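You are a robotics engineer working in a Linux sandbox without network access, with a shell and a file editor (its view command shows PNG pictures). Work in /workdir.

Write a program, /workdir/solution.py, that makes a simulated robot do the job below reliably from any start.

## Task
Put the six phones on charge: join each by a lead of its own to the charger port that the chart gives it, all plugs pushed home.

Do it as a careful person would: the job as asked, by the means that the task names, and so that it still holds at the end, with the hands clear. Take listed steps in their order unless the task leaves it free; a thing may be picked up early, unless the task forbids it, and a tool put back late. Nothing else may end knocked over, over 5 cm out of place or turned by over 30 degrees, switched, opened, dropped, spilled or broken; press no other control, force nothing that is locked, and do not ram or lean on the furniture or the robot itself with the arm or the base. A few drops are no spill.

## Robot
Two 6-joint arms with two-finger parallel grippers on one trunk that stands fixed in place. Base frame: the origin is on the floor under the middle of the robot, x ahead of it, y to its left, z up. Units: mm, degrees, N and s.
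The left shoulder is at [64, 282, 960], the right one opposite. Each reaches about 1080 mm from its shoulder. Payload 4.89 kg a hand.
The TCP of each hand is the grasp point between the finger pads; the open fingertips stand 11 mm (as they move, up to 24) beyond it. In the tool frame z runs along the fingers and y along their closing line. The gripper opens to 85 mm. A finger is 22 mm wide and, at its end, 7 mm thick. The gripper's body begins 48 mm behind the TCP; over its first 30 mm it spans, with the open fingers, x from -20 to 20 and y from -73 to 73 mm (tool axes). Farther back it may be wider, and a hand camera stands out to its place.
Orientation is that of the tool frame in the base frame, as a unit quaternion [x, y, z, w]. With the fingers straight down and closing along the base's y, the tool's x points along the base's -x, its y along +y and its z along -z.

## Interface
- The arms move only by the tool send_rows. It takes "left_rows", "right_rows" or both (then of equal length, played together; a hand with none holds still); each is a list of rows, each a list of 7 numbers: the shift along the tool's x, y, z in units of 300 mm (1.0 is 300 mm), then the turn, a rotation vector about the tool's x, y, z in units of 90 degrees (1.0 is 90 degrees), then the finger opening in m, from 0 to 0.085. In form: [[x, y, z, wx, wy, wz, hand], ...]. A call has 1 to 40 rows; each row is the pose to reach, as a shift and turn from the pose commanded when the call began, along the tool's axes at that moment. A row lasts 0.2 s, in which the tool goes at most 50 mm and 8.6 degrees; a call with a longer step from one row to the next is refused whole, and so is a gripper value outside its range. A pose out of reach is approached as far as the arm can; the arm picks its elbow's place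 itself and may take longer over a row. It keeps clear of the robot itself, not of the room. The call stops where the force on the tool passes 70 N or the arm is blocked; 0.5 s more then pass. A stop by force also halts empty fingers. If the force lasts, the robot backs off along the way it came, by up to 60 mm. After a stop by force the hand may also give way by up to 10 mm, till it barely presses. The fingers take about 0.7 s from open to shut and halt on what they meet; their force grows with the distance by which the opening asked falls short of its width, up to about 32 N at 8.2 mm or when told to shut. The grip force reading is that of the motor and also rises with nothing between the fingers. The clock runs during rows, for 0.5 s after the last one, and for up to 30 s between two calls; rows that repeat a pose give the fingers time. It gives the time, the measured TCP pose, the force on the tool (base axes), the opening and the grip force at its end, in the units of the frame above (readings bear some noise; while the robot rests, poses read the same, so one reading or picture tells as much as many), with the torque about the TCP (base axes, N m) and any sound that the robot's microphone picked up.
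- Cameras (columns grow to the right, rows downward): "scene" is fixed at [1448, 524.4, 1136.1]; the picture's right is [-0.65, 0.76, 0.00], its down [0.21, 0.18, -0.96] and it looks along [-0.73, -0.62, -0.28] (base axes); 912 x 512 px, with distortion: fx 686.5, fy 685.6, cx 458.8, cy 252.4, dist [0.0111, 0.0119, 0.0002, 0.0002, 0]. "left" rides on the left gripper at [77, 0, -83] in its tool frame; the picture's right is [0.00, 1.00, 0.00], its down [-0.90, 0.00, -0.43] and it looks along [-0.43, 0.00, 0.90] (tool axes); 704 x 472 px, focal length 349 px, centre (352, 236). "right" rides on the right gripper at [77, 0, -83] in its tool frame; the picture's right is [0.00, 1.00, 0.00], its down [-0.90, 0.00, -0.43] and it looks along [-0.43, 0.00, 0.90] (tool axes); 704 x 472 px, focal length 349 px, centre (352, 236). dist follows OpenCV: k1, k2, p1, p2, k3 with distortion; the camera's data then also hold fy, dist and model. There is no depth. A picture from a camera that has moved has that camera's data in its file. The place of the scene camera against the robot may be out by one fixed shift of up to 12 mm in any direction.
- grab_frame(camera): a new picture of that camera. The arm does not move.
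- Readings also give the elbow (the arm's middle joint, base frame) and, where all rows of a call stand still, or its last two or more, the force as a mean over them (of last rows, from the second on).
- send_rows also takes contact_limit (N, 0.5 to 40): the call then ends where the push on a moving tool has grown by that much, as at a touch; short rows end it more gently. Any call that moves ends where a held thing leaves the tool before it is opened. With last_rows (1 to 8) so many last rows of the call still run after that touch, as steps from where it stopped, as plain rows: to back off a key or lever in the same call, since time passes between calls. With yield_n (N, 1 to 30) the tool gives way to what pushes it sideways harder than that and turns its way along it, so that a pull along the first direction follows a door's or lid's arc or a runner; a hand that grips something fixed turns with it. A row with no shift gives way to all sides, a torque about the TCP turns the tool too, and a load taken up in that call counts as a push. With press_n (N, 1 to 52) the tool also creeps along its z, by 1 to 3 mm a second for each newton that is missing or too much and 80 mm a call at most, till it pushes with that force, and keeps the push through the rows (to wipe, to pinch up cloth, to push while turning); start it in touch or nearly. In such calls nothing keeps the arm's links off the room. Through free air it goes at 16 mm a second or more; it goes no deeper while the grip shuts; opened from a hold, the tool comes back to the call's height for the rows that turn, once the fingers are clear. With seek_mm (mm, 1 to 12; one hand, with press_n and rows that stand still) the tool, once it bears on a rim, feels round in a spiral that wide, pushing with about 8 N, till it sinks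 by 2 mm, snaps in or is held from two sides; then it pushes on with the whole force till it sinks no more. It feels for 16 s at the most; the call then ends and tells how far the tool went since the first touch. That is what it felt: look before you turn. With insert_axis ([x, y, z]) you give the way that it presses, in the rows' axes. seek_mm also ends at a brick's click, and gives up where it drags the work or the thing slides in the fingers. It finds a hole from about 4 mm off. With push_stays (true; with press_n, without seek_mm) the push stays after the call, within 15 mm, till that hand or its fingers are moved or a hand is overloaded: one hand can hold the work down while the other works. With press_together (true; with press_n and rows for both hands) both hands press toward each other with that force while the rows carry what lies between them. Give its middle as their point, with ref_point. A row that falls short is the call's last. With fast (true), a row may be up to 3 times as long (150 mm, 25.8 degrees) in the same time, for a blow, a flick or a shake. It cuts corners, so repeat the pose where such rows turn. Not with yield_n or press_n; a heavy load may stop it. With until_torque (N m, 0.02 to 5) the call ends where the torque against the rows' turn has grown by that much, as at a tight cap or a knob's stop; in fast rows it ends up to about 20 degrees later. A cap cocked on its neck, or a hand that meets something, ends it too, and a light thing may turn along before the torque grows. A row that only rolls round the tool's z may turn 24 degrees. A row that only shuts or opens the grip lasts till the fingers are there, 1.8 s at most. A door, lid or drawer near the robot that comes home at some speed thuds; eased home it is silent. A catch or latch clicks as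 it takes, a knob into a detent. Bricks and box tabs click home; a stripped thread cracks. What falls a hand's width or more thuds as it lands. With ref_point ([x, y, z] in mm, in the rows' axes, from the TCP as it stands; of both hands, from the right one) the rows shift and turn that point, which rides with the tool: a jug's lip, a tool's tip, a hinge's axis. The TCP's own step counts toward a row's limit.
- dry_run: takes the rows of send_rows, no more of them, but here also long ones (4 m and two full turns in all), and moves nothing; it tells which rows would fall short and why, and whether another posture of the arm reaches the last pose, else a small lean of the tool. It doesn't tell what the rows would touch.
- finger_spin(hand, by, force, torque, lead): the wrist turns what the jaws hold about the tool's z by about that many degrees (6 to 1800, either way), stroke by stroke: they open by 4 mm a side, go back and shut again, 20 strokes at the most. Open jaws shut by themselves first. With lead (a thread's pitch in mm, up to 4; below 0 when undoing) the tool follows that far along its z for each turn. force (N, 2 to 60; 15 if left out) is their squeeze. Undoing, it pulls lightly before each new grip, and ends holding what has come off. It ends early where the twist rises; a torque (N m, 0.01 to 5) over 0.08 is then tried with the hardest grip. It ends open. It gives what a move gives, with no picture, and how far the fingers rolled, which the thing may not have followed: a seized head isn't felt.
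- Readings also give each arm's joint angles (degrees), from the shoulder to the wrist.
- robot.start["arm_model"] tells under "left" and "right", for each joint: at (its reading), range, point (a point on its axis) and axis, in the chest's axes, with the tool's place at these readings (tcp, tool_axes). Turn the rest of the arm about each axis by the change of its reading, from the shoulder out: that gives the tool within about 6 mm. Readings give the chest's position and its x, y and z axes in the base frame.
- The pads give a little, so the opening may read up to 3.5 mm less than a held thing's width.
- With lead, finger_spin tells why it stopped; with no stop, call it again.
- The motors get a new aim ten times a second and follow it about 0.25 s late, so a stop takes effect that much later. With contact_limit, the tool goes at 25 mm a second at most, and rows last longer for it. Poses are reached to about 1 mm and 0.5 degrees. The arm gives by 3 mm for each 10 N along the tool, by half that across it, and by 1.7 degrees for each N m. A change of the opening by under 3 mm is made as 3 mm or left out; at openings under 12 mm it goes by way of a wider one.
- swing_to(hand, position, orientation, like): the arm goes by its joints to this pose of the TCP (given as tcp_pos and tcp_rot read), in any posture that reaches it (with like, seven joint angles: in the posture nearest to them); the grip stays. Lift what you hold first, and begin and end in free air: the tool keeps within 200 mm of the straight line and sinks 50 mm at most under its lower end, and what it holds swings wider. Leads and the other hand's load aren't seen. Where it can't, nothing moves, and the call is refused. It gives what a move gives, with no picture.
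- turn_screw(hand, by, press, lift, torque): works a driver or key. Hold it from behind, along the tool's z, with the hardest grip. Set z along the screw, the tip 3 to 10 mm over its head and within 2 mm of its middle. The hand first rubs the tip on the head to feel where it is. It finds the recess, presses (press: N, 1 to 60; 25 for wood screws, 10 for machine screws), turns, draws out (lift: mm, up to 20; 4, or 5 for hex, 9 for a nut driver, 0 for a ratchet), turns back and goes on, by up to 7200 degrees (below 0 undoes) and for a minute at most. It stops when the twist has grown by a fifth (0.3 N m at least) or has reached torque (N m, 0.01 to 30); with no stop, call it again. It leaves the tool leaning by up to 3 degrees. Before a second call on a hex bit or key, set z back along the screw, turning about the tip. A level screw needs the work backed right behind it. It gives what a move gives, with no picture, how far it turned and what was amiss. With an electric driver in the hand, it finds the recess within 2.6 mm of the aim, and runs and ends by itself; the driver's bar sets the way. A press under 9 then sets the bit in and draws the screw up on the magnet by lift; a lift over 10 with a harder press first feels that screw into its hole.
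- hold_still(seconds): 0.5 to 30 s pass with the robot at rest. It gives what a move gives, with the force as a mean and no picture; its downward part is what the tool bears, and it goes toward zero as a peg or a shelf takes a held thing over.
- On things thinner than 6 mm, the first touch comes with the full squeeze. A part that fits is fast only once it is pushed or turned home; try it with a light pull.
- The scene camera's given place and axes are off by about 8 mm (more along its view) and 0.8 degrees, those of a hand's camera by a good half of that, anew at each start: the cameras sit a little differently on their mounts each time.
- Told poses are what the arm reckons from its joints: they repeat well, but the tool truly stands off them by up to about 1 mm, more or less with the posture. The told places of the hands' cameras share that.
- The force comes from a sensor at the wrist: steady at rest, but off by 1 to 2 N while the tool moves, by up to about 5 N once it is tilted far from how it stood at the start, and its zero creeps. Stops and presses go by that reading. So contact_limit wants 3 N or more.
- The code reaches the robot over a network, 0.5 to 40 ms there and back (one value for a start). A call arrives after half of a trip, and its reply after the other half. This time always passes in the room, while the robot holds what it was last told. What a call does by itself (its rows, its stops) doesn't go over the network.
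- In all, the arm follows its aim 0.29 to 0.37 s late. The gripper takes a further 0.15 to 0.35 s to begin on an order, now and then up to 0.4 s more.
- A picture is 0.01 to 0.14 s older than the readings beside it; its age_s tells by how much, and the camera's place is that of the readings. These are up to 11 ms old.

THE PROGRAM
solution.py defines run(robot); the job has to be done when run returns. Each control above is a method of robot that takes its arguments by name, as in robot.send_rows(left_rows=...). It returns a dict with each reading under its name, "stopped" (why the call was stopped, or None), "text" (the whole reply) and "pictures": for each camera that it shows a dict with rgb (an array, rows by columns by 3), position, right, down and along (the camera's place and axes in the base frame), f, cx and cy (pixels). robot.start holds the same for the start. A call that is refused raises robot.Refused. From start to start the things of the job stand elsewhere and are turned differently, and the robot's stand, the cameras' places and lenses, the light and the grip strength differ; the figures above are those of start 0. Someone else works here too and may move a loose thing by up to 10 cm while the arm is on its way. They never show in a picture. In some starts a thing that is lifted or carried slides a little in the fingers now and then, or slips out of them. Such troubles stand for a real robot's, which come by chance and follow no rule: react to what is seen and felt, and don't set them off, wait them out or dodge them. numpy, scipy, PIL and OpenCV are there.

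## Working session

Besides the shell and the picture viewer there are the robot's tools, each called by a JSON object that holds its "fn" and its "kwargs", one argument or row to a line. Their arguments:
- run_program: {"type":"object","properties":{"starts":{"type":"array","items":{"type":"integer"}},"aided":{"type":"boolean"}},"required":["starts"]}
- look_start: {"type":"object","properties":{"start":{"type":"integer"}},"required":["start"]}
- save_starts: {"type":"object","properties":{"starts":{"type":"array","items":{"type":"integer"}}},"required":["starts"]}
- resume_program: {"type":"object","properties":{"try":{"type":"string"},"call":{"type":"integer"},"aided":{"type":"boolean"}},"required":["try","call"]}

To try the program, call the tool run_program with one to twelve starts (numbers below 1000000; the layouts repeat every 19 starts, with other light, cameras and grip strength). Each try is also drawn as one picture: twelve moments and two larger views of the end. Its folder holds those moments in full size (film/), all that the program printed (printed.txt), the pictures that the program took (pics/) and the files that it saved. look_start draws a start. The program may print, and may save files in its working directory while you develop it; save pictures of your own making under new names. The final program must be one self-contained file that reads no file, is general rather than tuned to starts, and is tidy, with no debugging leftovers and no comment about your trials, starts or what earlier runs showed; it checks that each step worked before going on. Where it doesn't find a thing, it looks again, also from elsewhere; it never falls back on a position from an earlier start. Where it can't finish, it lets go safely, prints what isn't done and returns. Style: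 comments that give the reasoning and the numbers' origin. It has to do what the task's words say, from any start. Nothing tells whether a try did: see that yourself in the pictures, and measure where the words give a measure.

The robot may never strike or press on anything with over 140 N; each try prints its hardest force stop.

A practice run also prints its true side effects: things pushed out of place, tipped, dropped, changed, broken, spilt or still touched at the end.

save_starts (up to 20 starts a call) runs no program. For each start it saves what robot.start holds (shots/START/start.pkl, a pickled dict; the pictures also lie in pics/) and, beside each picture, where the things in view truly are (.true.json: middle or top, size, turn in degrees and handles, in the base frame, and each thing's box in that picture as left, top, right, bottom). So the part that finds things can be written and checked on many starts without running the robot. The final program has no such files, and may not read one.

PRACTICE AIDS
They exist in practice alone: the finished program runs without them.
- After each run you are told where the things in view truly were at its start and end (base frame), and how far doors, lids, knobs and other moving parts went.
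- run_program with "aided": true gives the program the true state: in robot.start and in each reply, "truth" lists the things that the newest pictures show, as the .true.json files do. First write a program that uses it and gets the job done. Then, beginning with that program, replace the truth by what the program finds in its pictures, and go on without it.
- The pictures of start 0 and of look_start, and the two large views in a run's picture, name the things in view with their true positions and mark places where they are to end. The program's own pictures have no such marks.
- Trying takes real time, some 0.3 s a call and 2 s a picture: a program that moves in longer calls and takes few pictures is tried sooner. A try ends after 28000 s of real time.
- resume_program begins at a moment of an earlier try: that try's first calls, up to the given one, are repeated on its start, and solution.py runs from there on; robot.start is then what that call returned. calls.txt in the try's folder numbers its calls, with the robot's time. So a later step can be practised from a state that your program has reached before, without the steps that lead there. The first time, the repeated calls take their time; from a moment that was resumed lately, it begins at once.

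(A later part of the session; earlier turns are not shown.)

{"fn": "run_program", "kwargs": {
  "starts": [314,315,316,317,318,319],
  "aided": true
}}

```text
start 314: the program ran to its end; ended at 1111 s after 595 calls; force stops 0; side effects: none; picture: runs/043_start314/film.png
truly, at the start (base frame, mm): white charging lead middle [993.0, 88.0, 742.0]; wide white plug middle [1015.0, -23.0, 744.0], turned -178.0 degrees; small white plug middle [977.0, -24.0, 743.0], turned -178.0 degrees; black charging lead middle [880.0, 69.0, 742.0]; wide black plug middle [927.0, -34.0, 744.0], turned -165.0 degrees; small black plug middle [890.0, -43.0, 743.0], turned -165.0 degrees; white charging lead middle [818.0, 110.0, 742.0]; wide white plug middle [845.0, 0.0, 744.0], turned -176.0 degrees; small white plug middle [807.0, -2.0, 743.0], turned -176.0 degrees; black charging lead middle [741.0, 76.0, 743.0]; wide black plug middle [775.0, -32.0, 744.0], turned -172.0 degrees; small black plug middle [737.0, -36.0, 743.0], turned -174.0 degrees; white charging lead middle [701.0, 139.0, 742.0]; wide white plug middle [706.0, 30.0, 744.0], turned 170.0 degrees; small white plug middle [673.0, 27.0, 743.0], turned 172.0 degrees; black charging lead middle [596.0, 26.0, 742.0]
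truly, at the end (base frame, mm): white charging lead middle [906.0, 1.0, 764.0]; wide white plug middle [915.0, -71.0, 766.0], turned 180.0 degrees; small white plug middle [911.0, -118.0, 809.0], turned -180.0 degrees; black charging lead middle [899.0, -24.0, 774.0]; wide black plug middle [819.0, -71.0, 766.0], turned 180.0 degrees; small black plug middle [989.0, -118.0, 809.0], turned -180.0 degrees; white charging lead middle [795.0, -7.0, 763.0]; wide white plug middle [867.0, -71.0, 766.0], turned 180.0 degrees; small white plug middle [756.0, -118.0, 809.0], turned 180.0 degrees; black charging lead middle [775.0, -4.0, 766.0]; wide black plug middle [771.0, -71.0, 766.0], turned 180.0 degrees; small black plug middle [833.0, -118.0, 809.0], turned -180.0 degrees; white charging lead middle [699.0, 1.0, 767.0]; wide white plug middle [675.0, -71.0, 766.0], turned 180.0 degrees; small white plug middle [677.0, -118.0, 809.0], turned -180.0 degrees; black charging lead middle [642.0, 6.0, 768.0]
Not done: [] troubles 0 []

start 315: the program ran to its end; ended at 1449 s after 796 calls; force stops 0; side effects: ch yellow is still touched; picture: runs/043_start315/film.png
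truly, at the start (base frame, mm): white charging lead middle [1010.0, 108.0, 742.0]; wide white plug middle [1016.0, -5.0, 744.0], turned 173.0 degrees; small white plug middle [978.0, 0.0, 743.0], turned 173.0 degrees; black charging lead middle [893.0, 110.0, 743.0]; wide black plug middle [937.0, 5.0, 744.0], turned -167.0 degrees; small black plug middle [900.0, -2.0, 744.0], turned -168.0 degrees; white charging lead middle [865.0, 72.0, 743.0]; wide white plug middle [848.0, -40.0, 744.0], turned 164.0 degrees; small white plug middle [812.0, -27.0, 743.0], turned 163.0 degrees; black charging lead middle [728.0, 114.0, 743.0]; wide black plug middle [768.0, 6.0, 744.0], turned -169.0 degrees; small black plug middle [729.0, 4.0, 743.0], turned -168.0 degrees; white charging lead middle [680.0, 99.0, 743.0]; wide white plug middle [697.0, -12.0, 744.0], turned 179.0 degrees; small white plug middle [658.0, -12.0, 743.0], turned 178.0 degrees; black charging lead middle [581.0, 72.0, 742.0]
truly, at the end (base frame, mm): white charging lead middle [893.0, -6.0, 760.0]; wide white plug middle [915.0, -71.0, 766.0], turned 180.0 degrees; small white plug middle [911.0, -118.0, 809.0], turned -180.0 degrees; black charging lead middle [867.0, -38.0, 818.0]; wide black plug middle [819.0, -70.0, 766.0], turned 179.0 degrees; small black plug middle [989.0, -118.0, 809.0], turned -176.0 degrees; white charging lead middle [831.0, -18.0, 811.0]; wide white plug middle [867.0, -71.0, 766.0], turned -180.0 degrees; small white plug middle [755.0, -118.0, 809.0], turned 2.0 degrees; black charging lead middle [777.0, -23.0, 766.0]; wide black plug middle [771.0, -70.0, 766.0], turned -180.0 degrees; small black plug middle [831.0, -116.0, 808.0], turned -168.0 degrees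; white charging lead middle [693.0, 0.0, 764.0]; wide white plug middle [675.0, -71.0, 766.0], turned 180.0 degrees; small white plug middle [677.0, -118.0, 809.0], turned -180.0 degrees; black charging lead middle [640.0, 5.0, 767.0]
ABORT
ABORT
Not done: ['the plug in port 4 may not be pushed home', 'the plug in phone 4 from the robot may not be pushed home'] troubles 19 []

start 316: the program ran to its end; ended at 928 s after 495 calls; force stops 0; side effects: none; picture: runs/043_start316/film.png
truly, at the start (base frame, mm): white charging lead middle [937.0, 119.0, 742.0]; wide white plug middle [1008.0, 32.0, 744.0], turned -150.0 degrees; small white plug middle [975.0, 13.0, 743.0], turned -150.0 degrees; black charging lead middle [870.0, 96.0, 742.0]; wide black plug middle [924.0, -3.0, 744.0], turned -155.0 degrees; small black plug middle [890.0, -15.0, 743.0], turned -165.0 degrees; white charging lead middle [796.0, 128.0, 742.0]; wide white plug middle [830.0, 21.0, 744.0], turned -171.0 degrees; small white plug middle [793.0, 16.0, 743.0], turned -177.0 degrees; black charging lead middle [749.0, 69.0, 742.0]; wide black plug middle [776.0, -40.0, 744.0], turned -176.0 degrees; small black plug middle [738.0, -43.0, 743.0], turned -176.0 degrees; white charging lead middle [650.0, 104.0, 742.0]; wide white plug middle [702.0, 4.0, 744.0], turned -162.0 degrees; small white plug middle [665.0, -7.0, 743.0], turned -162.0 degrees; black charging lead middle [593.0, 100.0, 742.0]
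truly, at the end (base frame, mm): white charging lead middle [896.0, -2.0, 764.0]; wide white plug middle [915.0, -71.0, 766.0], turned 180.0 degrees; small white plug middle [911.0, -118.0, 809.0], turned -180.0 degrees; black charging lead middle [897.0, -24.0, 774.0]; wide black plug middle [819.0, -71.0, 766.0], turned 180.0 degrees; small black plug middle [989.0, -118.0, 809.0], turned -180.0 degrees; white charging lead middle [799.0, -8.0, 764.0]; wide white plug middle [867.0, -71.0, 766.0], turned 180.0 degrees; small white plug middle [756.0, -118.0, 809.0], turned 179.0 degrees; black charging lead middle [816.0, -7.0, 765.0]; wide black plug middle [771.0, -71.0, 766.0], turned -180.0 degrees; small black plug middle [833.0, -118.0, 809.0], turned -180.0 degrees; white charging lead middle [661.0, 2.0, 766.0]; wide white plug middle [675.0, -71.0, 766.0], turned 180.0 degrees; small white plug middle [678.0, -118.0, 809.0], turned -180.0 degrees; black charging lead middle [639.0, 5.0, 767.0]
Not done: [] troubles 0 []

start 317: the program ran to its end; ended at 880 s after 484 calls; force stops 0; side effects: none; picture: runs/043_start317/film.png
truly, at the start (base frame, mm): white charging lead middle [1015.0, 48.0, 742.0]; wide white plug middle [1012.0, -65.0, 744.0], turned 168.0 degrees; small white plug middle [974.0, -57.0, 743.0], turned 168.0 degrees; black charging lead middle [881.0, 133.0, 742.0]; wide black plug middle [876.0, 21.0, 744.0], turned 168.0 degrees; small black plug middle [839.0, 29.0, 743.0], turned 168.0 degrees; white charging lead middle [853.0, 77.0, 743.0]; wide white plug middle [851.0, -36.0, 744.0], turned 169.0 degrees; small white plug middle [814.0, -29.0, 743.0], turned 169.0 degrees; black charging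 lead middle [772.0, 75.0, 742.0]; wide black plug middle [780.0, -37.0, 744.0], turned 174.0 degrees; small black plug middle [742.0, -33.0, 743.0], turned 174.0 degrees; white charging lead middle [667.0, 84.0, 742.0]; wide white plug middle [704.0, -12.0, 744.0], turned -149.0 degrees; small white plug middle [672.0, -31.0, 743.0], turned -149.0 degrees; black charging lead middle [629.0, 159.0, 742.0]
truly, at the end (base frame, mm): white charging lead middle [883.0, -10.0, 762.0]; wide white plug middle [915.0, -71.0, 766.0], turned 180.0 degrees; small white plug middle [911.0, -118.0, 809.0], turned -180.0 degrees; black charging lead middle [919.0, -17.0, 769.0]; wide black plug middle [819.0, -71.0, 766.0], turned 180.0 degrees; small black plug middle [989.0, -118.0, 809.0], turned -180.0 degrees; white charging lead middle [800.0, -16.0, 760.0]; wide white plug middle [867.0, -71.0, 766.0], turned 180.0 degrees; small white plug middle [755.0, -118.0, 809.0], turned -180.0 degrees; black charging lead middle [813.0, -15.0, 773.0]; wide black plug middle [771.0, -71.0, 766.0], turned -180.0 degrees; small black plug middle [833.0, -118.0, 809.0], turned -180.0 degrees; white charging lead middle [695.0, 2.0, 764.0]; wide white plug middle [675.0, -71.0, 766.0], turned 180.0 degrees; small white plug middle [677.0, -118.0, 809.0], turned -180.0 degrees; black charging lead middle [640.0, 5.0, 767.0]
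Not done: [] troubles 0 []

start 318: the program ran to its end; ended at 921 s after 495 calls; force stops 0; side effects: none; picture: runs/043_start318/film.png
truly, at the start (base frame, mm): white charging lead middle [1015.0, 115.0, 742.0]; wide white plug middle [1009.0, 2.0, 744.0], turned 167.0 degrees; small white plug middle [972.0, 11.0, 743.0], turned 167.0 degrees; black charging lead middle [898.0, 105.0, 742.0]; wide black plug middle [922.0, -5.0, 744.0], turned -178.0 degrees; small black plug middle [884.0, -7.0, 743.0], turned -178.0 degrees; white charging lead middle [824.0, 78.0, 742.0]; wide white plug middle [844.0, -34.0, 744.0], turned -180.0 degrees; small white plug middle [806.0, -33.0, 743.0], turned -180.0 degrees; black charging lead middle [743.0, 68.0, 742.0]; wide black plug middle [770.0, -42.0, 744.0], turned -176.0 degrees; small black plug middle [732.0, -44.0, 743.0], turned -176.0 degrees; white charging lead middle [665.0, 78.0, 742.0]; wide white plug middle [691.0, -32.0, 744.0], turned -176.0 degrees; small white plug middle [653.0, -34.0, 743.0], turned -176.0 degrees; black charging lead middle [583.0, 126.0, 742.0]
truly, at the end (base frame, mm): white charging lead middle [876.0, -13.0, 767.0]; wide white plug middle [915.0, -71.0, 766.0], turned 180.0 degrees; small white plug middle [911.0, -118.0, 809.0], turned -180.0 degrees; black charging lead middle [918.0, -17.0, 769.0]; wide black plug middle [819.0, -71.0, 766.0], turned 180.0 degrees; small black plug middle [990.0, -118.0, 809.0], turned -180.0 degrees; white charging lead middle [794.0, -8.0, 763.0]; wide white plug middle [867.0, -71.0, 766.0], turned 180.0 degrees; small white plug middle [757.0, -118.0, 809.0], turned 179.0 degrees; black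 charging lead middle [771.0, -8.0, 767.0]; wide black plug middle [771.0, -71.0, 766.0], turned 180.0 degrees; small black plug middle [833.0, -118.0, 809.0], turned -180.0 degrees; white charging lead middle [638.0, -20.0, 771.0]; wide white plug middle [675.0, -70.0, 766.0], turned 180.0 degrees; small white plug middle [677.0, -118.0, 809.0], turned -180.0 degrees; black charging lead middle [640.0, 5.0, 765.0]
Not done: [] troubles 0 []

start 319: the program ran to its end; ended at 1349 s after 706 calls; force stops 0; side effects: ch white is still touched; picture: runs/043_start319/film.png
truly, at the start (base frame, mm): white charging lead middle [964.0, 153.0, 742.0]; wide white plug middle [1011.0, 50.0, 744.0], turned -166.0 degrees; small white plug middle [974.0, 41.0, 743.0], turned -166.0 degrees; black charging lead middle [856.0, 134.0, 743.0]; wide black plug middle [908.0, 33.0, 744.0], turned -163.0 degrees; small black plug middle [872.0, 23.0, 743.0], turned -166.0 degrees; white charging lead middle [853.0, 73.0, 744.0]; wide white plug middle [874.0, -37.0, 744.0], turned 177.0 degrees; small white plug middle [836.0, -34.0, 743.0], turned 177.0 degrees; black charging lead middle [805.0, 103.0, 743.0]; wide black plug middle [792.0, -9.0, 744.0], turned 164.0 degrees; small black plug middle [755.0, 1.0, 743.0], turned 164.0 degrees; white charging lead middle [668.0, 97.0, 742.0]; wide white plug middle [696.0, -12.0, 744.0], turned -175.0 degrees; small white plug middle [659.0, -15.0, 743.0], turned -175.0 degrees; black charging lead middle [605.0, 66.0, 742.0]
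truly, at the end (base frame, mm): white charging lead middle [882.0, -12.0, 761.0]; wide white plug middle [915.0, -71.0, 766.0], turned 180.0 degrees; small white plug middle [911.0, -118.0, 809.0], turned 180.0 degrees; black charging lead middle [895.0, -30.0, 772.0]; wide black plug middle [819.0, -71.0, 766.0], turned 180.0 degrees; small black plug middle [990.0, -118.0, 809.0], turned -180.0 degrees; white charging lead middle [830.0, -19.0, 789.0]; wide white plug middle [867.0, -71.0, 766.0], turned 180.0 degrees; small white plug middle [758.0, -115.0, 810.0], turned 165.0 degrees; black charging lead middle [830.0, -20.0, 774.0]; wide black plug middle [771.0, -70.0, 766.0], turned 180.0 degrees; small black plug middle [834.0, -118.0, 809.0], turned 180.0 degrees; white charging lead middle [657.0, 0.0, 766.0]; wide white plug middle [675.0, -71.0, 766.0], turned 180.0 degrees; small white plug middle [677.0, -118.0, 809.0], turned 180.0 degrees; black charging lead middle [639.0, 5.0, 767.0]
ABORT
ABORT
Not done: ['the plug in phone 3 from the robot may not be pushed home'] troubles 19 []
```

```bash
cd /workdir; for s in 314 315 316 317 318 319; do echo "== $s"; grep -n "PUSH\|TROUBLE\|first outs\|pop" runs/043_start$s/log.txt | cut -c1-250 | head -60; done
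```

```text
== 314
460:    r 9 aim [827.3 -83.6 820.6] at [827.2 -83.7 820.3] F [ 2.1 -1.2  0.7] gap 13.5 t 555.3  ['heard: pop']
648:    r 9 aim [722.5 -41.  787.9] at [723.  -41.  787.9] F [ 0.5 -0.9 -0.5] gap 15.8 t 782.1  ['heard: pop']
765:first outs [('port 2', 0.3), ('phone 3 from the robot', 1.1), ('port 5', -0.2), ('phone 1 from the robot', 1.3), ('port 4', -0.3), ('phone 4 from the robot', 1.5), ('port 3', -0.2), ('phone 6 from the robot', 1.6), ('port 1', 0.2), ('phone 5 from
773:PUSHED port 2 [-0.4 -0.6  0.4] [ 4.7 22.6  0.3]
783:PUSHED phone 3 from the robot [-1.  -1.   0.5] [ 3.  22.  -0.2]
793:PUSHED port 5 [ 0.1 -0.4  0.6] [ 5.3 24.8  0.1]
803:PUSHED phone 1 from the robot [-0.4 -1.2  0.4] [ 1.5 22.3  0.4]
813:PUSHED port 4 [ 0.1 -0.6  0.4] [ 4.2 22.1  0.4]
823:PUSHED phone 4 from the robot [-0.2 -0.8  0.6] [ 4.5 22.6  0.3]
833:PUSHED port 3 [-0.3 -0.9  0.5] [ 6.7 21.1 -0.1]
841:PUSHED phone 6 from the robot [-0.1 -0.6  0.5] [ 7.1 21.   2. ]
851:PUSHED port 1 [-0.1 -0.4  0.4] [ 6.2 22.2  0.1]
861:PUSHED phone 5 from the robot [-0.4 -0.9  0.3] [ 4.6 22.1 -0.1]
871:PUSHED port 6 [-0.1 -0.6  0.6] [ 2.4 21.1 -0.1]
881:PUSHED phone 2 from the robot [-0.2 -1.1  0.3] [ 2.  22.4 -0.1]
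== 315
362:    r 9 aim [827.9 -85.7 820.7] at [827.9 -85.6 820. ] F [-1.4 -0.6 -3.1] gap 13.6 t 432.2  ['heard: pop']
515:    r 9 aim [723.1 -42.  788. ] at [723.1 -41.9 787.9] F [-0.2 -0.9  0.3] gap 16.1 t 616.6  ['heard: pop']
612:first outs [('port 1', 0.1), ('phone 5 from the robot', 0.7), ('port 2', 0.2), ('phone 3 from the robot', 1.3), ('port 6', 0.3), ('phone 2 from the robot', 0.8), ('port 3', -0.3), ('phone 6 from the robot', 2.0), ('port 4', -0.1), ('phone 4 from 
620:PUSHED port 1 [-0.4 -0.7  0.3] [ 3.9 22.4  0.2]
630:PUSHED phone 5 from the robot [-1.  -1.   0.6] [ 2.5 21.2 -0.1]
640:PUSHED port 2 [-0.3 -0.4  0.4] [ 6.7 22.   0. ]
650:PUSHED phone 3 from the robot [-0.7 -1.1  0.4] [ 2.5 22.6  0.7]
660:PUSHED port 6 [-0.1 -0.7  0.3] [ 0.9 21.8  1. ]
670:PUSHED phone 2 from the robot [ 0.1 -1.2  0.2] [ 0.5 23.5 -0.5]
680:PUSHED port 3 [ 0.1 -0.4  0.5] [ 2.5 22.7 -0.2]
688:PUSHED phone 6 from the robot [-0.8 -0.5  0.1] [ 1.8 21.7 -1.8]
698:PUSHED port 4 [-0.2 -0.5  0.6] [ 3.5 22.2  1.1]
702:    r 7 aim [ 833.8 -110.7  875.5] at [ 834.5 -111.3  876.5] F [-0.1 -0.1  0.1] gap 0.0 t 868.4  ['heard: pop']
708:PUSHED phone 4 from the robot [ 0.3 -0.6  0.4] [ 1.5 22.2  0.2]
718:PUSHED port 5 [-0.2 -0.6  0.4] [ 2.3 22.6 -0.2]
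728:PUSHED phone 1 from the robot [-0.7 -1.1  0.3] [ 1.5 22.9  0.4]
738:    r 9 aim [723.  -42.3 787.3] at [722.9 -42.1 786.8] F [-0.4  0.  -0.3] gap 16.1 t 927.8  ['heard: pop']
756:    r 9 aim [833.8 -91.  830.9] at [834.  -91.  831.1] F [-1.  -0.3 -0.1] gap 12.1 t 954.7  ['heard: pop']
775:    r 9 aim [912.7 -90.9 831.4] at [912.6 -91.3 830.8] F [ 0.  -0.6  0. ] gap 12.1 t 979.0  ['heard: pop']
794:TROUBLE a small plug has left its hole
816:TROUBLE the small plug is not where it was seen
835:TROUBLE the small plug is not where it was seen
855:TROUBLE the small plug is not where it was seen
872:    r 9 aim [867.4 -42.4 788. ] at [868.  -42.5 787.8] F [ 0.1 -0.6  0. ] gap 16.1 t 1077.3  ['heard: pop']
912:TROUBLE the fingers closed to 0.0 mm on the small plug
1019:PUSHED port 4 [-0.1 -1.4  0.4] [ 2.5 21.6  1.1]
1054:TROUBLE the way to the plug in phone 3 from the robot is barred
1061:TROUBLE the way to the plug in phone 3 from the robot is barred
1068:TROUBLE the way to the plug in phone 3 from the robot is barred
1075:TROUBLE the way to the plug in phone 3 from the robot is barred
1082:TROUBLE the way to the plug in phone 3 from the robot is barred
1089:TROUBLE the way to the plug in phone 3 from the robot is barred
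1096:TROUBLE the way to the plug in phone 3 from the robot is barred
1103:TROUBLE the way to the plug in phone 3 from the robot is barred
1110:TROUBLE the way to the plug in phone 3 from the robot is barred
1118:    r 9 aim [753.2 -90.4 830.6] at [753.7 -90.4 830.6] F [-0.7 -0.2 -0.1] gap 12.1 t 1340.9  ['heard: pop']
1163:    r 9 aim [771.3 -42.4 787.6] at [772.6 -44.5 787.7] F [ 2.6 -5.   2.4] gap 16.1 t 1377.8  ['heard: pop']
1207:TROUBLE the way to the plug in phone 4 from the robot is barred
1214:TROUBLE the way to the plug in phone 4 from the robot is barred
1221:TROUBLE the way to the plug in phone 4 from the robot is barred
1228:TROUBLE the way to the plug in phone 4 from the robot is barred
1235:TROUBLE the way to the plug in phone 4 from the robot is barred
== 316
371:    r 9 aim [826.4 -84.  820.8] at [826.1 -83.8 820.3] F [-1.  -0.5  0.1] gap 13.6 t 449.9  ['heard: pop']
517:    r 9 aim [722.7 -41.5 787.9] at [722.4 -41.8 787. ] F [-0.3 -0.6  0.6] gap 16.0 t 623.7  ['heard: pop']
614:first outs [('port 6', 0.1), ('phone 2 from the robot', 1.1), ('port 1', 0.1), ('phone 5 from the robot', 0.9), ('port 2', 0.2), ('phone 3 from the robot', 1.4), ('port 5', 0.1), ('phone 1 from the robot', 1.2), ('port 3', 0.1), ('phone 6 from th
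622:PUSHED port 6 [-0.3 -0.8  0.4] [ 2.  21.5  0.6]
632:PUSHED phone 2 from the robot [-0.4 -1.   1.1] [ 1.3 22.4  0.4]
642:PUSHED port 1 [-0.4 -0.5  0.5] [ 4.9 23.   1. ]
652:PUSHED phone 5 from the robot [-0.4 -1.   0.4] [ 3.9 22.6  0.6]
662:PUSHED port 2 [-0.2 -0.8  0.3] [ 5.9 22.1  0.6]
672:PUSHED phone 3 from the robot [ 0.  -1.1  0.1] [ 4.  22.3  0.9]
682:PUSHED port 5 [-0.3 -0.6  0.6] [ 3.3 20.9  1.1]
692:PUSHED phone 1 from the robot [-0.6 -1.8  1.2] [ 3.1 22.7  0.6]
702:PUSHED port 3 [-0.2 -0.6  0. ] [ 5.9 22.6  1.4]
710:PUSHED phone 6 from the robot [-0.4 -1.1  0.7] [ 4.3 21.9  0.3]
720:PUSHED port 4 [-0.3 -0.5  0.4] [ 4.8 22.3  0.6]
730:PUSHED phone 4 from the robot [-0.3 -1.1  1. ] [ 1.8 21.  -0.1]
== 317
320:    r 9 aim [826.1 -85.7 821.3] at [825.9 -85.4 821.4] F [-0.1 -1.   0. ] gap 13.7 t 365.8  ['heard: pop']
477:    r 9 aim [722.3 -41.8 787.4] at [722.2 -41.9 786.8] F [ 0.6 -0.2 -0.6] gap 16.0 t 561.0  ['heard: pop']
585:first outs [('port 1', 0.2), ('phone 5 from the robot', 0.3), ('port 6', 0.4), ('phone 2 from the robot', 1.0), ('port 2', 0.4), ('phone 3 from the robot', 1.1), ('port 4', -0.2), ('phone 4 from the robot', 1.6), ('port 5', -0.2), ('phone 1 from 
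593:PUSHED port 1 [-0.3 -0.6  0.4] [ 4.4 22.  -0.5]
603:PUSHED phone 5 from the robot [-0.8 -0.9  0.4] [ 3.4 21.2 -1. ]
613:PUSHED port 6 [-0.1 -0.7  0.5] [ 4.6 21.9 -0.5]
623:PUSHED phone 2 from the robot [-0.5 -1.4  0.7] [ 3.1 22.8 -0.7]
633:PUSHED port 2 [-0.3 -0.8  0.8] [ 8.  21.8 -0.6]
643:PUSHED phone 3 from the robot [ 0.2 -0.9  0.5] [ 4.9 21.9 -0.1]
653:PUSHED port 4 [-0.3 -0.3  0.4] [ 7.  21.9 -0.8]
663:PUSHED phone 4 from the robot [-0.3 -0.9  0.6] [ 3.4 22.  -0.6]
673:PUSHED port 5 [-0.3 -0.6  0.6] [ 3.5 23.4 -0.5]
683:PUSHED phone 1 from the robot [-0.3 -1.8  0.8] [ 3.3 22.8 -0.9]
693:PUSHED port 3 [-0.5 -0.8  0.5] [ 4.2 22.2 -0.9]
701:PUSHED phone 6 from the robot [-0.5 -2.8  0.2] [ 3.5 20.9  1.1]
== 318
346:    r 9 aim [827.5 -85.9 822.4] at [826.9 -86.1 822.3] F [-1.4  0.3 -0.5] gap 13.4 t 406.4  ['heard: pop']
492:    r 9 aim [723.  -43.  788.3] at [723.  -43.1 788.3] F [-0.2  0.1  0.5] gap 16.0 t 579.0  ['heard: pop']
611:first outs [('port 6', 0.3), ('phone 2 from the robot', 0.5), ('port 2', 0.4), ('phone 3 from the robot', 1.0), ('port 1', 0.2), ('phone 5 from the robot', 0.7), ('port 4', -0.4), ('phone 4 from the robot', 1.9), ('port 5', -0.3), ('phone 1 from 
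619:PUSHED port 6 [ 0.  -0.5  1.1] [-1.2  1.4  3.5]
629:PUSHED phone 2 from the robot [ 0.1 -1.3  0.6] [ 2.4 22.4  1. ]
639:PUSHED port 2 [-0.2 -0.5  0.4] [ 3.1 21.5  1.2]
649:PUSHED phone 3 from the robot [-0.9 -1.1  0.3] [ 3.2 21.3  0.8]
659:PUSHED port 1 [-0.3 -0.7  0.4] [ 4.7 22.6  2.6]
669:PUSHED phone 5 from the robot [-0.3 -2.   0.7] [-1.2 22.2  1. ]
679:PUSHED port 4 [-0.2 -0.5  0.5] [ 6.3 23.5  0.7]
689:PUSHED phone 4 from the robot [-0.3 -0.9  0.4] [ 1.6 20.4  0.7]
699:PUSHED port 5 [-0.1 -0.6  0.3] [ 2.2 22.6  0.5]
709:PUSHED phone 1 from the robot [ 0.  -1.4  0.5] [ 2.6 23.2  1.2]
719:PUSHED port 3 [-0.2 -0.5  0.3] [ 2.2 20.6  0.7]
727:PUSHED phone 6 from the robot [-0.5 -0.2  0.2] [ 2.  22.4 -0.4]
== 319
415:    r 9 aim [828.5 -86.  820.5] at [828.8 -85.9 820.3] F [-0.5 -0.6  0.4] gap 13.6 t 516.7  ['heard: pop']
635:    r 9 aim [723.7 -41.5 786.9] at [723.4 -41.4 786.9] F [0.  0.4 0.5] gap 16.0 t 801.1  ['heard: pop']
757:    r 9 aim [758.9 -90.5 830.6] at [758.8 -90.6 830.1] F [-0.3 -0.2  0.4] gap 12.1 t 934.8  ['heard: pop']
796:first outs [('port 2', 0.2), ('phone 3 from the robot', 1.2), ('port 6', 0.2), ('phone 2 from the robot', 1.0), ('port 3', -0.4), ('phone 6 from the robot', 1.5), ('port 5', -0.2), ('phone 1 from the robot', 1.3), ('port 4', 0.1), ('phone 4 from 
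804:PUSHED port 2 [-0.4 -0.6  0.1] [ 0.5 23.3  1.1]
814:PUSHED phone 3 from the robot [-0.2 -1.2  0.3] [ 1.9 21.2  0.3]
824:PUSHED port 6 [-0.1 -0.4  0.5] [ 4.  22.2  0.7]
834:PUSHED phone 2 from the robot [-0.2 -1.6  0.3] [ 2.4 21.9  0.7]
844:PUSHED port 3 [-0.4 -0.9  0.6] [ 2.1 23.3  0.9]
852:PUSHED phone 6 from the robot [-1.3 -3.5  0.1] [ 4.2 20.5  1.2]
862:PUSHED port 5 [ 0.  -0.7  0.3] [ 3.8 22.5  1.1]
872:PUSHED phone 1 from the robot [-0.1 -2.1  0.6] [ 3.2 21.1  1.2]
882:PUSHED port 4 [ 0.1 -0.8  0.4] [ 3.1 22.9  1.2]
892:PUSHED phone 4 from the robot [-0.1 -1.8  0.5] [ 4.3 22.8  0.9]
902:PUSHED port 1 [-0.3 -1.1  0.4] [ 5.2 23.6  1.3]
912:PUSHED phone 5 from the robot [-0.6 -1.5  0.5] [ 2.2 22.   1.2]
947:TROUBLE the way to the plug in phone 3 from the robot is barred
954:TROUBLE the way to the plug in phone 3 from the robot is barred
961:TROUBLE the way to the plug in phone 3 from the robot is barred
968:TROUBLE the way to the plug in phone 3 from the robot is barred
975:TROUBLE the way to the plug in phone 3 from the robot is barred
982:TROUBLE the way to the plug in phone 3 from the robot is barred
989:TROUBLE the way to the plug in phone 3 from the robot is barred
996:TROUBLE the way to the plug in phone 3 from the robot is barred
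1003:TROUBLE the way to the plug in phone 3 from the robot is barred
1010:TROUBLE the way to the plug in phone 3 from the robot is barred
1017:TROUBLE the way to the plug in phone 3 from the robot is barred
1024:TROUBLE the way to the plug in phone 3 from the robot is barred
1031:TROUBLE the way to the plug in phone 3 from the robot is barred
1038:TROUBLE the way to the plug in phone 3 from the robot is barred
1045:TROUBLE the way to the plug in phone 3 from the robot is barred
1052:TROUBLE the way to the plug in phone 3 from the robot is barred
1059:TROUBLE the way to the plug in phone 3 from the robot is barred
1066:TROUBLE the way to the plug in phone 3 from the robot is barred
1073:TROUBLE the way to the plug in phone 3 from the robot is barred
```

```bash
cd /workdir; sed -n '725,795p' runs/043_start319/log.txt | cut -c1-220; echo ...; sed -n '805,826p;912,975p' runs/043_start319/log.txt | cut -c1-220
```

```text
    r 5 aim [ 566.9 -101.7  888.7] at [ 566.5 -102.6  888. ] F [0.3 0.3 0.3] gap 85.2 t 912.0  
  picture 449
    r 3 aim [ 636.9 -102.2  888.7] at [ 637.3 -102.1  888.4] F [-0.5  0.3 -0.1] gap 85.2 t 913.4  
  picture 451
    r 3 aim [ 706.9 -102.7  888.7] at [ 706.8 -102.8  888.3] F [0.  0.8 0.5] gap 85.2 t 914.7  
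  picture 453
    r 3 aim [ 776.9 -103.2  888.7] at [ 776.4 -103.8  888.3] F [-0.1  0.3  0.2] gap 85.2 t 916.1  
  picture 455
    r 3 aim [ 846.9 -103.8  888.7] at [ 847.  -104.   888.1] F [0.3 0.  0.2] gap 85.2 t 917.4  
  picture 457
    r 3 aim [ 916.9 -104.3  888.7] at [ 917.5 -105.   888.7] F [0.  0.4 0.7] gap 85.2 t 918.8  
  picture 459
    r 4 aim [ 986.9 -104.8  888.7] at [ 986.6 -105.6  889.2] F [-0.1  0.1  0.8] gap 85.2 t 920.3  
  picture 461
inspect port 2 ww(869,-67,90 q0.88 z764.8 t0.0) 0.00 [(180.0, 90)]
inspect phone 3 from the robot sw(759,-115,85 q0.72 z807.8 t0.0) 1.39 [(176.0, 89)]
inspect port 6 ww(677,-65,90 q0.79 z764.8 t0.0) 0.00 [(180.0, 90)]
inspect phone 2 from the robot sw(680,-115,89 q0.78 z808.4 t3.0) 0.39 [(180.0, 89)]
inspect port 3 wb(821,-67,91 q0.74 z764.2 t-3.0) 0.39 [(180.0, 90)]
inspect phone 6 from the robot sb(993,-116,91 q0.50 z806.7 t-6.0) 0.61 [(-180.0, 90)]
inspect port 5 wb(725,-66,90 q0.77 z764.8 t0.0) 0.00 []
inspect phone 1 from the robot sb(601,-116,91 q0.54 z807.2 t-3.0) 0.39 []
inspect port 4 wb(773,-66,90 q0.73 z764.2 t-3.0) 0.27 [(180.0, 91)]
inspect phone 4 from the robot sb(836,-116,92 q0.74 z807.2 t-3.0) 0.62 [(-180.0, 89)]
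inspect port 1 ww(917,-67,90 q0.74 z764.8 t0.0) 0.00 [(180.0, 90)]
inspect phone 5 from the robot sw(915,-116,87 q0.80 z807.8 t0.0) 0.83 [(177.0, 89)]
-- state 461
    r 10 aim [ 758.1 -112.4  874.8] at [ 758.4 -112.4  874.4] F [-0.2  0.1  0.5] gap 0.0 t 925.0  
    r 10 aim [ 758.1 -112.4  839.8] at [ 758.5 -112.3  839.7] F [0.1 0.1 0.7] gap 0.0 t 927.7  
    r 1 aim [ 758.2 -112.4  839.8] at [ 758.5 -112.3  839.7] F [0.  0.1 0.8] gap 20.1 t 929.0  
    r 5 aim [ 758.1 -112.4  830.3] at [ 758.6 -112.5  830.6] F [0.7 0.6 1.2] gap 20.1 t 930.7  
    r 1 aim [ 758.3 -112.4  830.4] at [ 758.7 -112.5  830.6] F [0.8 0.6 1. ] gap 12.1 t 932.2  
    r 9 aim [758.9 -90.5 830.6] at [758.8 -90.6 830.1] F [-0.3 -0.2  0.4] gap 12.1 t 934.8  ['heard: pop']
    r 3 aim [758.7 -90.6 855.5] at [758.5 -90.6 855.4] F [0.  0.3 0.3] gap 12.1 t 936.5  
insert phone 3 from the robot [ 757.8 -112.3  830.6] -1.3035385540194677 [0. 3. 0.]
    r 3 aim [756.6 -98.8 850.6] at [756.7 -98.1 850.7] F [0.5 0.2 0.4] gap 12.1 t 937.8  
    r 8 aim [ 756.6 -101.8  830.6] at [ 756.1 -102.   830.5] F [0.3 0.6 0.2] gap 12.1 t 940.1  
  picture 471
   in hand  [-0.1  1.3  1.2] 89.0 90 [805.0, 812.0]
    r 10 aim [ 756.5 -101.9  830.5] at [ 755.9 -113.8  830.8] F [ 3.3 22.1 -0.7] gap 12.1 t 942.9  ['heard: snap']
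  try 0 0 depth 7.5 True
    r 4 aim [ 755.9 -113.8  830.8] at [ 756.3 -112.8  830.5] F [-0.7 -2.7  0. ] gap 12.1 t 944.4  
SEATED phone 3 from the robot (0, 0) off [-1.5 -0.5 -0.1] F [-0.7 -2.7  0. ]
    r 1 aim [ 756.3 -112.8  830.5] at [ 756.3 -111.8  830.5] F [ 0.  -0.2  0.4] gap 21.2 t 945.7  
    r 4 aim [ 756.3 -111.8  855.5] at [ 756.  -110.9  854.9] F [ 0.   0.5 -0.3] gap 21.2 t 947.2  
    r 8 aim [ 566.9 -101.7  888.7] at [ 567.4 -102.   889.9] F [0.3 0.2 0.7] gap 85.2 t 949.5  
  picture 477
    r 3 aim [ 636.9 -102.2  888.7] at [ 636.6 -102.3  888.6] F [-0.3  0.3  0.2] gap 85.2 t 950.9  
  picture 479
    r 3 aim [ 706.9 -102.7  888.7] at [ 707.1 -102.1  889.2] F [-0.5  0.1  0.2] gap 85.2 t 952.2  
  picture 481
    r 3 aim [ 776.9 -103.2  888.7] at [ 776.9 -103.3  888.5] F [0.1 0.8 0.4] gap 85.2 t 953.6  
  picture 483
    r 3 aim [ 846.9 -103.8  888.7] at [ 846.6 -103.3  888.7] F [0.  0.7 0. ] gap 85.2 t 954.9  
  picture 485
    r 3 aim [ 916.9 -104.3  888.7] at [ 917.  -104.4  888.9] F [-0.6  0.7  0.3] gap 85.2 t 956.3  
  picture 487
    r 4 aim [ 986.9 -104.8  888.7] at [ 986.  -104.4  888.9] F [-0.9  0.3  0.1] gap 85.2 t 957.8  
  picture 489
inspect port 2 ww(869,-67,90 q0.87 z764.8 t0.0) 0.00 [(180.0, 90)]
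inspect phone 3 from the robot sw(758,-115,90 q0.71 z807.8 t0.0) 0.00 [(180.0, 90)]
inspect port 6 ww(677,-65,90 q0.77 z764.8 t0.0) 0.00 [(180.0, 90)]
inspect phone 2 from the robot sw(680,-115,90 q0.78 z807.8 t0.0) 0.00 [(180.0, 89)]
inspect port 3 wb(821,-67,91 q0.76 z764.2 t-3.0) 0.39 [(180.0, 90)]
inspect phone 6 from the robot sb(993,-117,88 q0.51 z806.1 t-9.0) 0.99 [(-180.0, 90)]
inspect port 5 wb(725,-66,90 q0.78 z764.2 t-3.0) 0.27 []
inspect phone 1 from the robot sb(601,-116,92 q0.53 z807.2 t-3.0) 0.62 []
inspect port 4 wb(773,-66,90 q0.70 z764.8 t0.0) 0.00 [(180.0, 91)]
inspect phone 4 from the robot sb(836,-116,90 q0.74 z807.2 t-3.0) 0.27 [(-180.0, 89)]
inspect port 1 ww(917,-67,90 q0.76 z764.8 t0.0) 0.00 [(180.0, 90)]
inspect phone 5 from the robot sw(915,-116,87 q0.82 z807.8 t0.0) 0.83 [(177.0, 89)]
...
    r 4 aim [867.7 -63.4 787.5] at [867.9 -62.9 787.1] F [-3.5  0.4  1.4] gap 16.0 t 974.1  
    r 1 aim [867.9 -62.9 787.1] at [869.  -63.  786.7] F [0.  0.8 0.4] gap 24.8 t 975.4  
    r 4 aim [869.  -63.  855.5] at [868.3 -62.8 855.1] F [ 0.   0.3 -0.2] gap 25.2 t 976.9  
    r 8 aim [ 756.2 -110.3  874.8] at [ 755.8 -110.6  874.6] F [0.6 0.4 0.9] gap 0.0 t 979.2  
    r 10 aim [ 756.2 -110.3  839.8] at [ 756.1 -110.6  839.6] F [0.  0.4 0.6] gap 0.0 t 982.0  
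    r 1 aim [ 756.2 -110.4  839.7] at [ 756.1 -110.6  839.6] F [0.1 0.4 0.6] gap 20.1 t 983.5  
    r 5 aim [ 756.2 -110.3  830.3] at [ 756.  -110.7  830. ] F [-0.4  0.   0.4] gap 20.1 t 985.2  
    r 1 aim [ 756.2 -110.5  830.2] at [ 756.  -110.7  830. ] F [-0.6  0.1  0.5] gap 12.1 t 986.5  
    r 10 aim [ 756.1 -110.5  830.1] at [ 755.8 -111.9  830.3] F [ 1.9 21.2  0.3] gap 12.1 t 989.2  
PUSHED phone 3 from the robot [-0.2 -1.2  0.3] [ 1.9 21.2  0.3]
    r 4 aim [ 755.8 -111.9  830.3] at [ 756.  -111.4  830. ] F [0.2 0.2 0.3] gap 12.1 t 990.7  
    r 1 aim [ 756.  -111.4  830. ] at [ 756.  -111.4  830. ] F [ 0.2 -0.1  0.4] gap 21.2 t 991.8  
    r 3 aim [ 755.9 -111.4  855.5] at [ 756.1 -111.5  855.4] F [ 0.1 -0.1 -0.6] gap 21.2 t 993.1  
    r 7 aim [650.3 -61.3 832.3] at [650.4 -60.5 832.6] F [-0.1  0.3  1.3] gap 0.0 t 995.3  
    r 15 aim [675.3 -61.5 797.3] at [675.3 -61.5 797.4] F [-0.9 -0.2  0.4] gap 0.0 t 999.0  
    r 1 aim [675.3 -61.5 797.3] at [675.3 -61.5 797.5] F [-1.  -0.2  0.4] gap 24.0 t 1000.3  
    r 5 aim [675.3 -61.5 786.8] at [675.1 -61.5 786.5] F [-0.1  0.   0.9] gap 24.0 t 1002.0  
    r 1 aim [675.2 -61.5 786.7] at [675.4 -61.5 786.7] F [1.6 0.7 1.4] gap 16.0 t 1003.3  
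    r 10 aim [675.3 -61.5 786.7] at [675.3 -61.9 787.2] F [ 4.  22.2  0.7] gap 16.0 t 1006.0  
PUSHED port 6 [-0.1 -0.4  0.5] [ 4.  22.2  0.7]
    r 4 aim [675.3 -61.9 787.2] at [675.5 -61.6 786.6] F [-0.4 -2.7  3.1] gap 16.0 t 1007.5  
    r 1 aim [675.5 -61.6 786.6] at [675.5 -60.5 786.8] F [-0.2 -0.2  1. ] gap 24.8 t 1008.9  
PUSHED phone 5 from the robot [-0.6 -1.5  0.5] [ 2.2 22.   1.2]
    r 4 aim [ 911.7 -113.   831. ] at [ 912.  -112.6  830.7] F [-1.1  3.8  2.1] gap 12.1 t 1158.1  
    r 1 aim [ 912.  -112.6  830.7] at [ 912.  -112.5  830.7] F [-0.3 -0.5  0.6] gap 21.2 t 1159.8  
    r 4 aim [ 912.  -112.5  855.5] at [ 913.  -114.4  855. ] F [-0.6 -0.4  0.2] gap 21.2 t 1161.3  
    r 11 aim [ 566.9 -101.7  888.7] at [ 566.6 -101.1  888.9] F [-0.4 -0.3  0.8] gap 84.8 t 1164.3  
  picture 597
    r 3 aim [ 636.9 -102.2  888.7] at [ 636.5 -101.9  888.5] F [-0.5 -0.4  0.2] gap 84.8 t 1165.6  
  picture 599
    r 3 aim [ 706.9 -102.7  888.7] at [ 706.5 -102.5  888.9] F [-1.  0.  0.] gap 84.8 t 1167.0  
  picture 601
    r 3 aim [ 776.9 -103.2  888.7] at [ 776.6 -103.5  888.8] F [-0.2  0.9  0.2] gap 84.8 t 1168.3  
  picture 603
    r 3 aim [ 846.9 -103.8  888.7] at [ 846.5 -103.7  888.3] F [-0.8 -0.5  0.7] gap 84.8 t 1169.7  
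  picture 605
    r 3 aim [ 916.9 -104.3  888.7] at [ 916.9 -104.9  889.3] F [-0.7 -0.1 -0.2] gap 84.8 t 1171.0  
  picture 607
    r 3 aim [ 986.9 -104.8  888.7] at [ 986.2 -105.1  889.5] F [-0.3  0.1  0.6] gap 84.8 t 1172.3  
  picture 609
inspect port 2 ww(869,-67,90 q0.83 z764.8 t0.0) 0.00 [(180.0, 90)]
inspect phone 3 from the robot sw(760,-116,78 q0.55 z807.8 t0.0) 3.33 [(165.0, 85)]
inspect port 6 ww(677,-65,90 q0.70 z764.8 t0.0) 0.00 [(180.0, 90)]
inspect phone 2 from the robot sw(680,-115,90 q0.78 z808.4 t3.0) 0.27 [(180.0, 89)]
inspect port 3 wb(821,-67,91 q0.76 z764.2 t-3.0) 0.39 [(180.0, 90)]
inspect phone 6 from the robot sb(993,-116,89 q0.51 z806.7 t-6.0) 0.61 [(-180.0, 89)]
inspect port 5 wb(725,-66,90 q0.76 z764.2 t-3.0) 0.27 []
inspect phone 1 from the robot sb(601,-116,92 q0.53 z807.2 t-3.0) 0.62 []
inspect port 4 wb(773,-66,91 q0.74 z764.8 t0.0) 0.28 [(180.0, 91)]
inspect phone 4 from the robot sb(836,-116,90 q0.74 z807.2 t-3.0) 0.27 [(180.0, 88)]
inspect port 1 ww(917,-67,90 q0.69 z764.8 t0.0) 0.00 [(180.0, 90)]
inspect phone 5 from the robot sw(915,-116,90 q0.82 z808.4 t3.0) 0.27 [(180.0, 89)]
-- state 609
    r 9 aim [ 779.1 -112.8  874.8] at [ 779.5 -112.3  874.3] F [-0.4 -0.2  0.3] gap 0.0 t 1176.7  
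    r 14 aim [ 759.1 -112.7  839.8] at [ 759.8 -111.7  838.8] F [0.4 0.1 0.4] gap 0.0 t 1180.2  
    r 1 aim [ 759.8 -111.7  838.8] at [ 759.8 -111.8  838.9] F [0.2 0.2 0.7] gap 20.1 t 1181.5  
    r 5 aim [ 759.1 -112.7  830.3] at [ 760.2 -112.5  838. ] F [-1.1  0.1  2.1] gap 20.1 t 1182.8 stopped in row 4 (right hand): the force on the tool changed by as muc 
TROUBLE the way to the plug in phone 3 from the robot is barred
    r 3 aim [ 760.1 -112.5  855.5] at [ 760.2 -112.6  855.1] F [-0.8  0.5  0. ] gap 20.1 t 1184.1  
-- state 614
    r 6 aim [ 739.1 -112.5  874.8] at [ 739.3 -112.5  875.1] F [-0.2  0.1  0.5] gap 0.0 t 1186.0  
    r 15 aim [ 759.1 -112.7  839.8] at [ 759.  -112.4  839.5] F [-0.6 -0.6  0.4] gap 0.0 t 1189.8  
    r 1 aim [ 759.1 -112.6  839.7] at [ 759.  -112.4  839.5] F [-0.8 -0.5  0.5] gap 20.1 t 1191.1  
    r 5 aim [ 759.1 -112.7  830.3] at [ 759.5 -112.1  838. ] F [-0.6 -0.9  1.9] gap 20.1 t 1192.3 stopped in row 4 (right hand): the force on the tool changed by as muc 
TROUBLE the way to the plug in phone 3 from the robot is barred
    r 3 aim [ 759.4 -112.1  855.5] at [ 759.6 -112.4  855.5] F [-0.2 -0.4  0.2] gap 20.1 t 1193.7  
-- state 619
    r 6 aim [ 759.1 -112.7  874.8] at [ 758.5 -113.2  874.5] F [-0.2  0.9  0.5] gap 0.0 t 1195.6  
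    r 10 aim [ 759.1 -112.7  839.8] at [ 759.  -112.5  839.3] F [-0.3 -0.1  0.7] gap 0.0 t 1198.3  
    r 1 aim [ 759.1 -112.6  839.7] at [ 759.  -112.5  839.4] F [-0.3 -0.1  0.9] gap 20.1 t 1199.6  
    r 5 aim [ 759.1 -112.7  830.3] at [ 759.2 -112.4  837.9] F [-0.1 -0.9  1.1] gap 20.1 t 1200.9 stopped in row 4 (right hand): the force on the tool changed by as muc 
TROUBLE the way to the plug in phone 3 from the robot is barred
    r 3 aim [ 759.1 -112.4  855.5] at [ 759.2 -112.6  855.2] F [-0.4 -0.1  0.2] gap 20.1 t 1202.2  
-- state 624
    r 6 aim [ 779.1 -112.8  874.8] at [ 779.3 -112.7  875.2] F [ 0.1 -0.4  0.5] gap 0.0 t 1204.1  
    r 15 aim [ 759.1 -112.7  839.8] at [ 759.4 -112.2  839.5] F [-0.5  0.3  0.5] gap 0.0 t 1207.8  
    r 1 aim [ 759.2 -112.5  839.7] at [ 759.5 -112.2  839.5] F [-0.3  0.2  0.3] gap 20.1 t 1209.1  
    r 5 aim [ 759.1 -112.7  830.3] at [ 759.8 -112.1  837.8] F [-0.8 -0.1  1.5] gap 20.1 t 1210.5 stopped in row 4 (right hand): the force on the tool changed by as muc 
TROUBLE the way to the plug in phone 3 from the robot is barred
    r 3 aim [ 759.7 -112.1  855.5] at [ 759.8 -112.2  855.4] F [ 0.  -0.1  0.2] gap 20.1 t 1211.8  
-- state 629
    r 6 aim [ 739.1 -112.5  874.8] at [ 739.1 -112.5  875.2] F [-0.6 -1.   0.7] gap 0.0 t 1213.7  
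    r 15 aim [ 759.1 -112.7  839.8] at [ 759.1 -113.   839.5] F [-0.4  0.3  0.8] gap 0.0 t 1217.4  
    r 1 aim [ 759.1 -112.8  839.7] at [ 759.2 -113.   839.5] F [-0.3  0.5  0.7] gap 20.1 t 1218.7  
    r 5 aim [ 759.1 -112.7  830.3] at [ 759.2 -113.   838. ] F [-0.6  0.   1.7] gap 20.1 t 1220.0 stopped in row 4 (right hand): the force on the tool changed by as muc 
TROUBLE the way to the plug in phone 3 from the robot is barred
```

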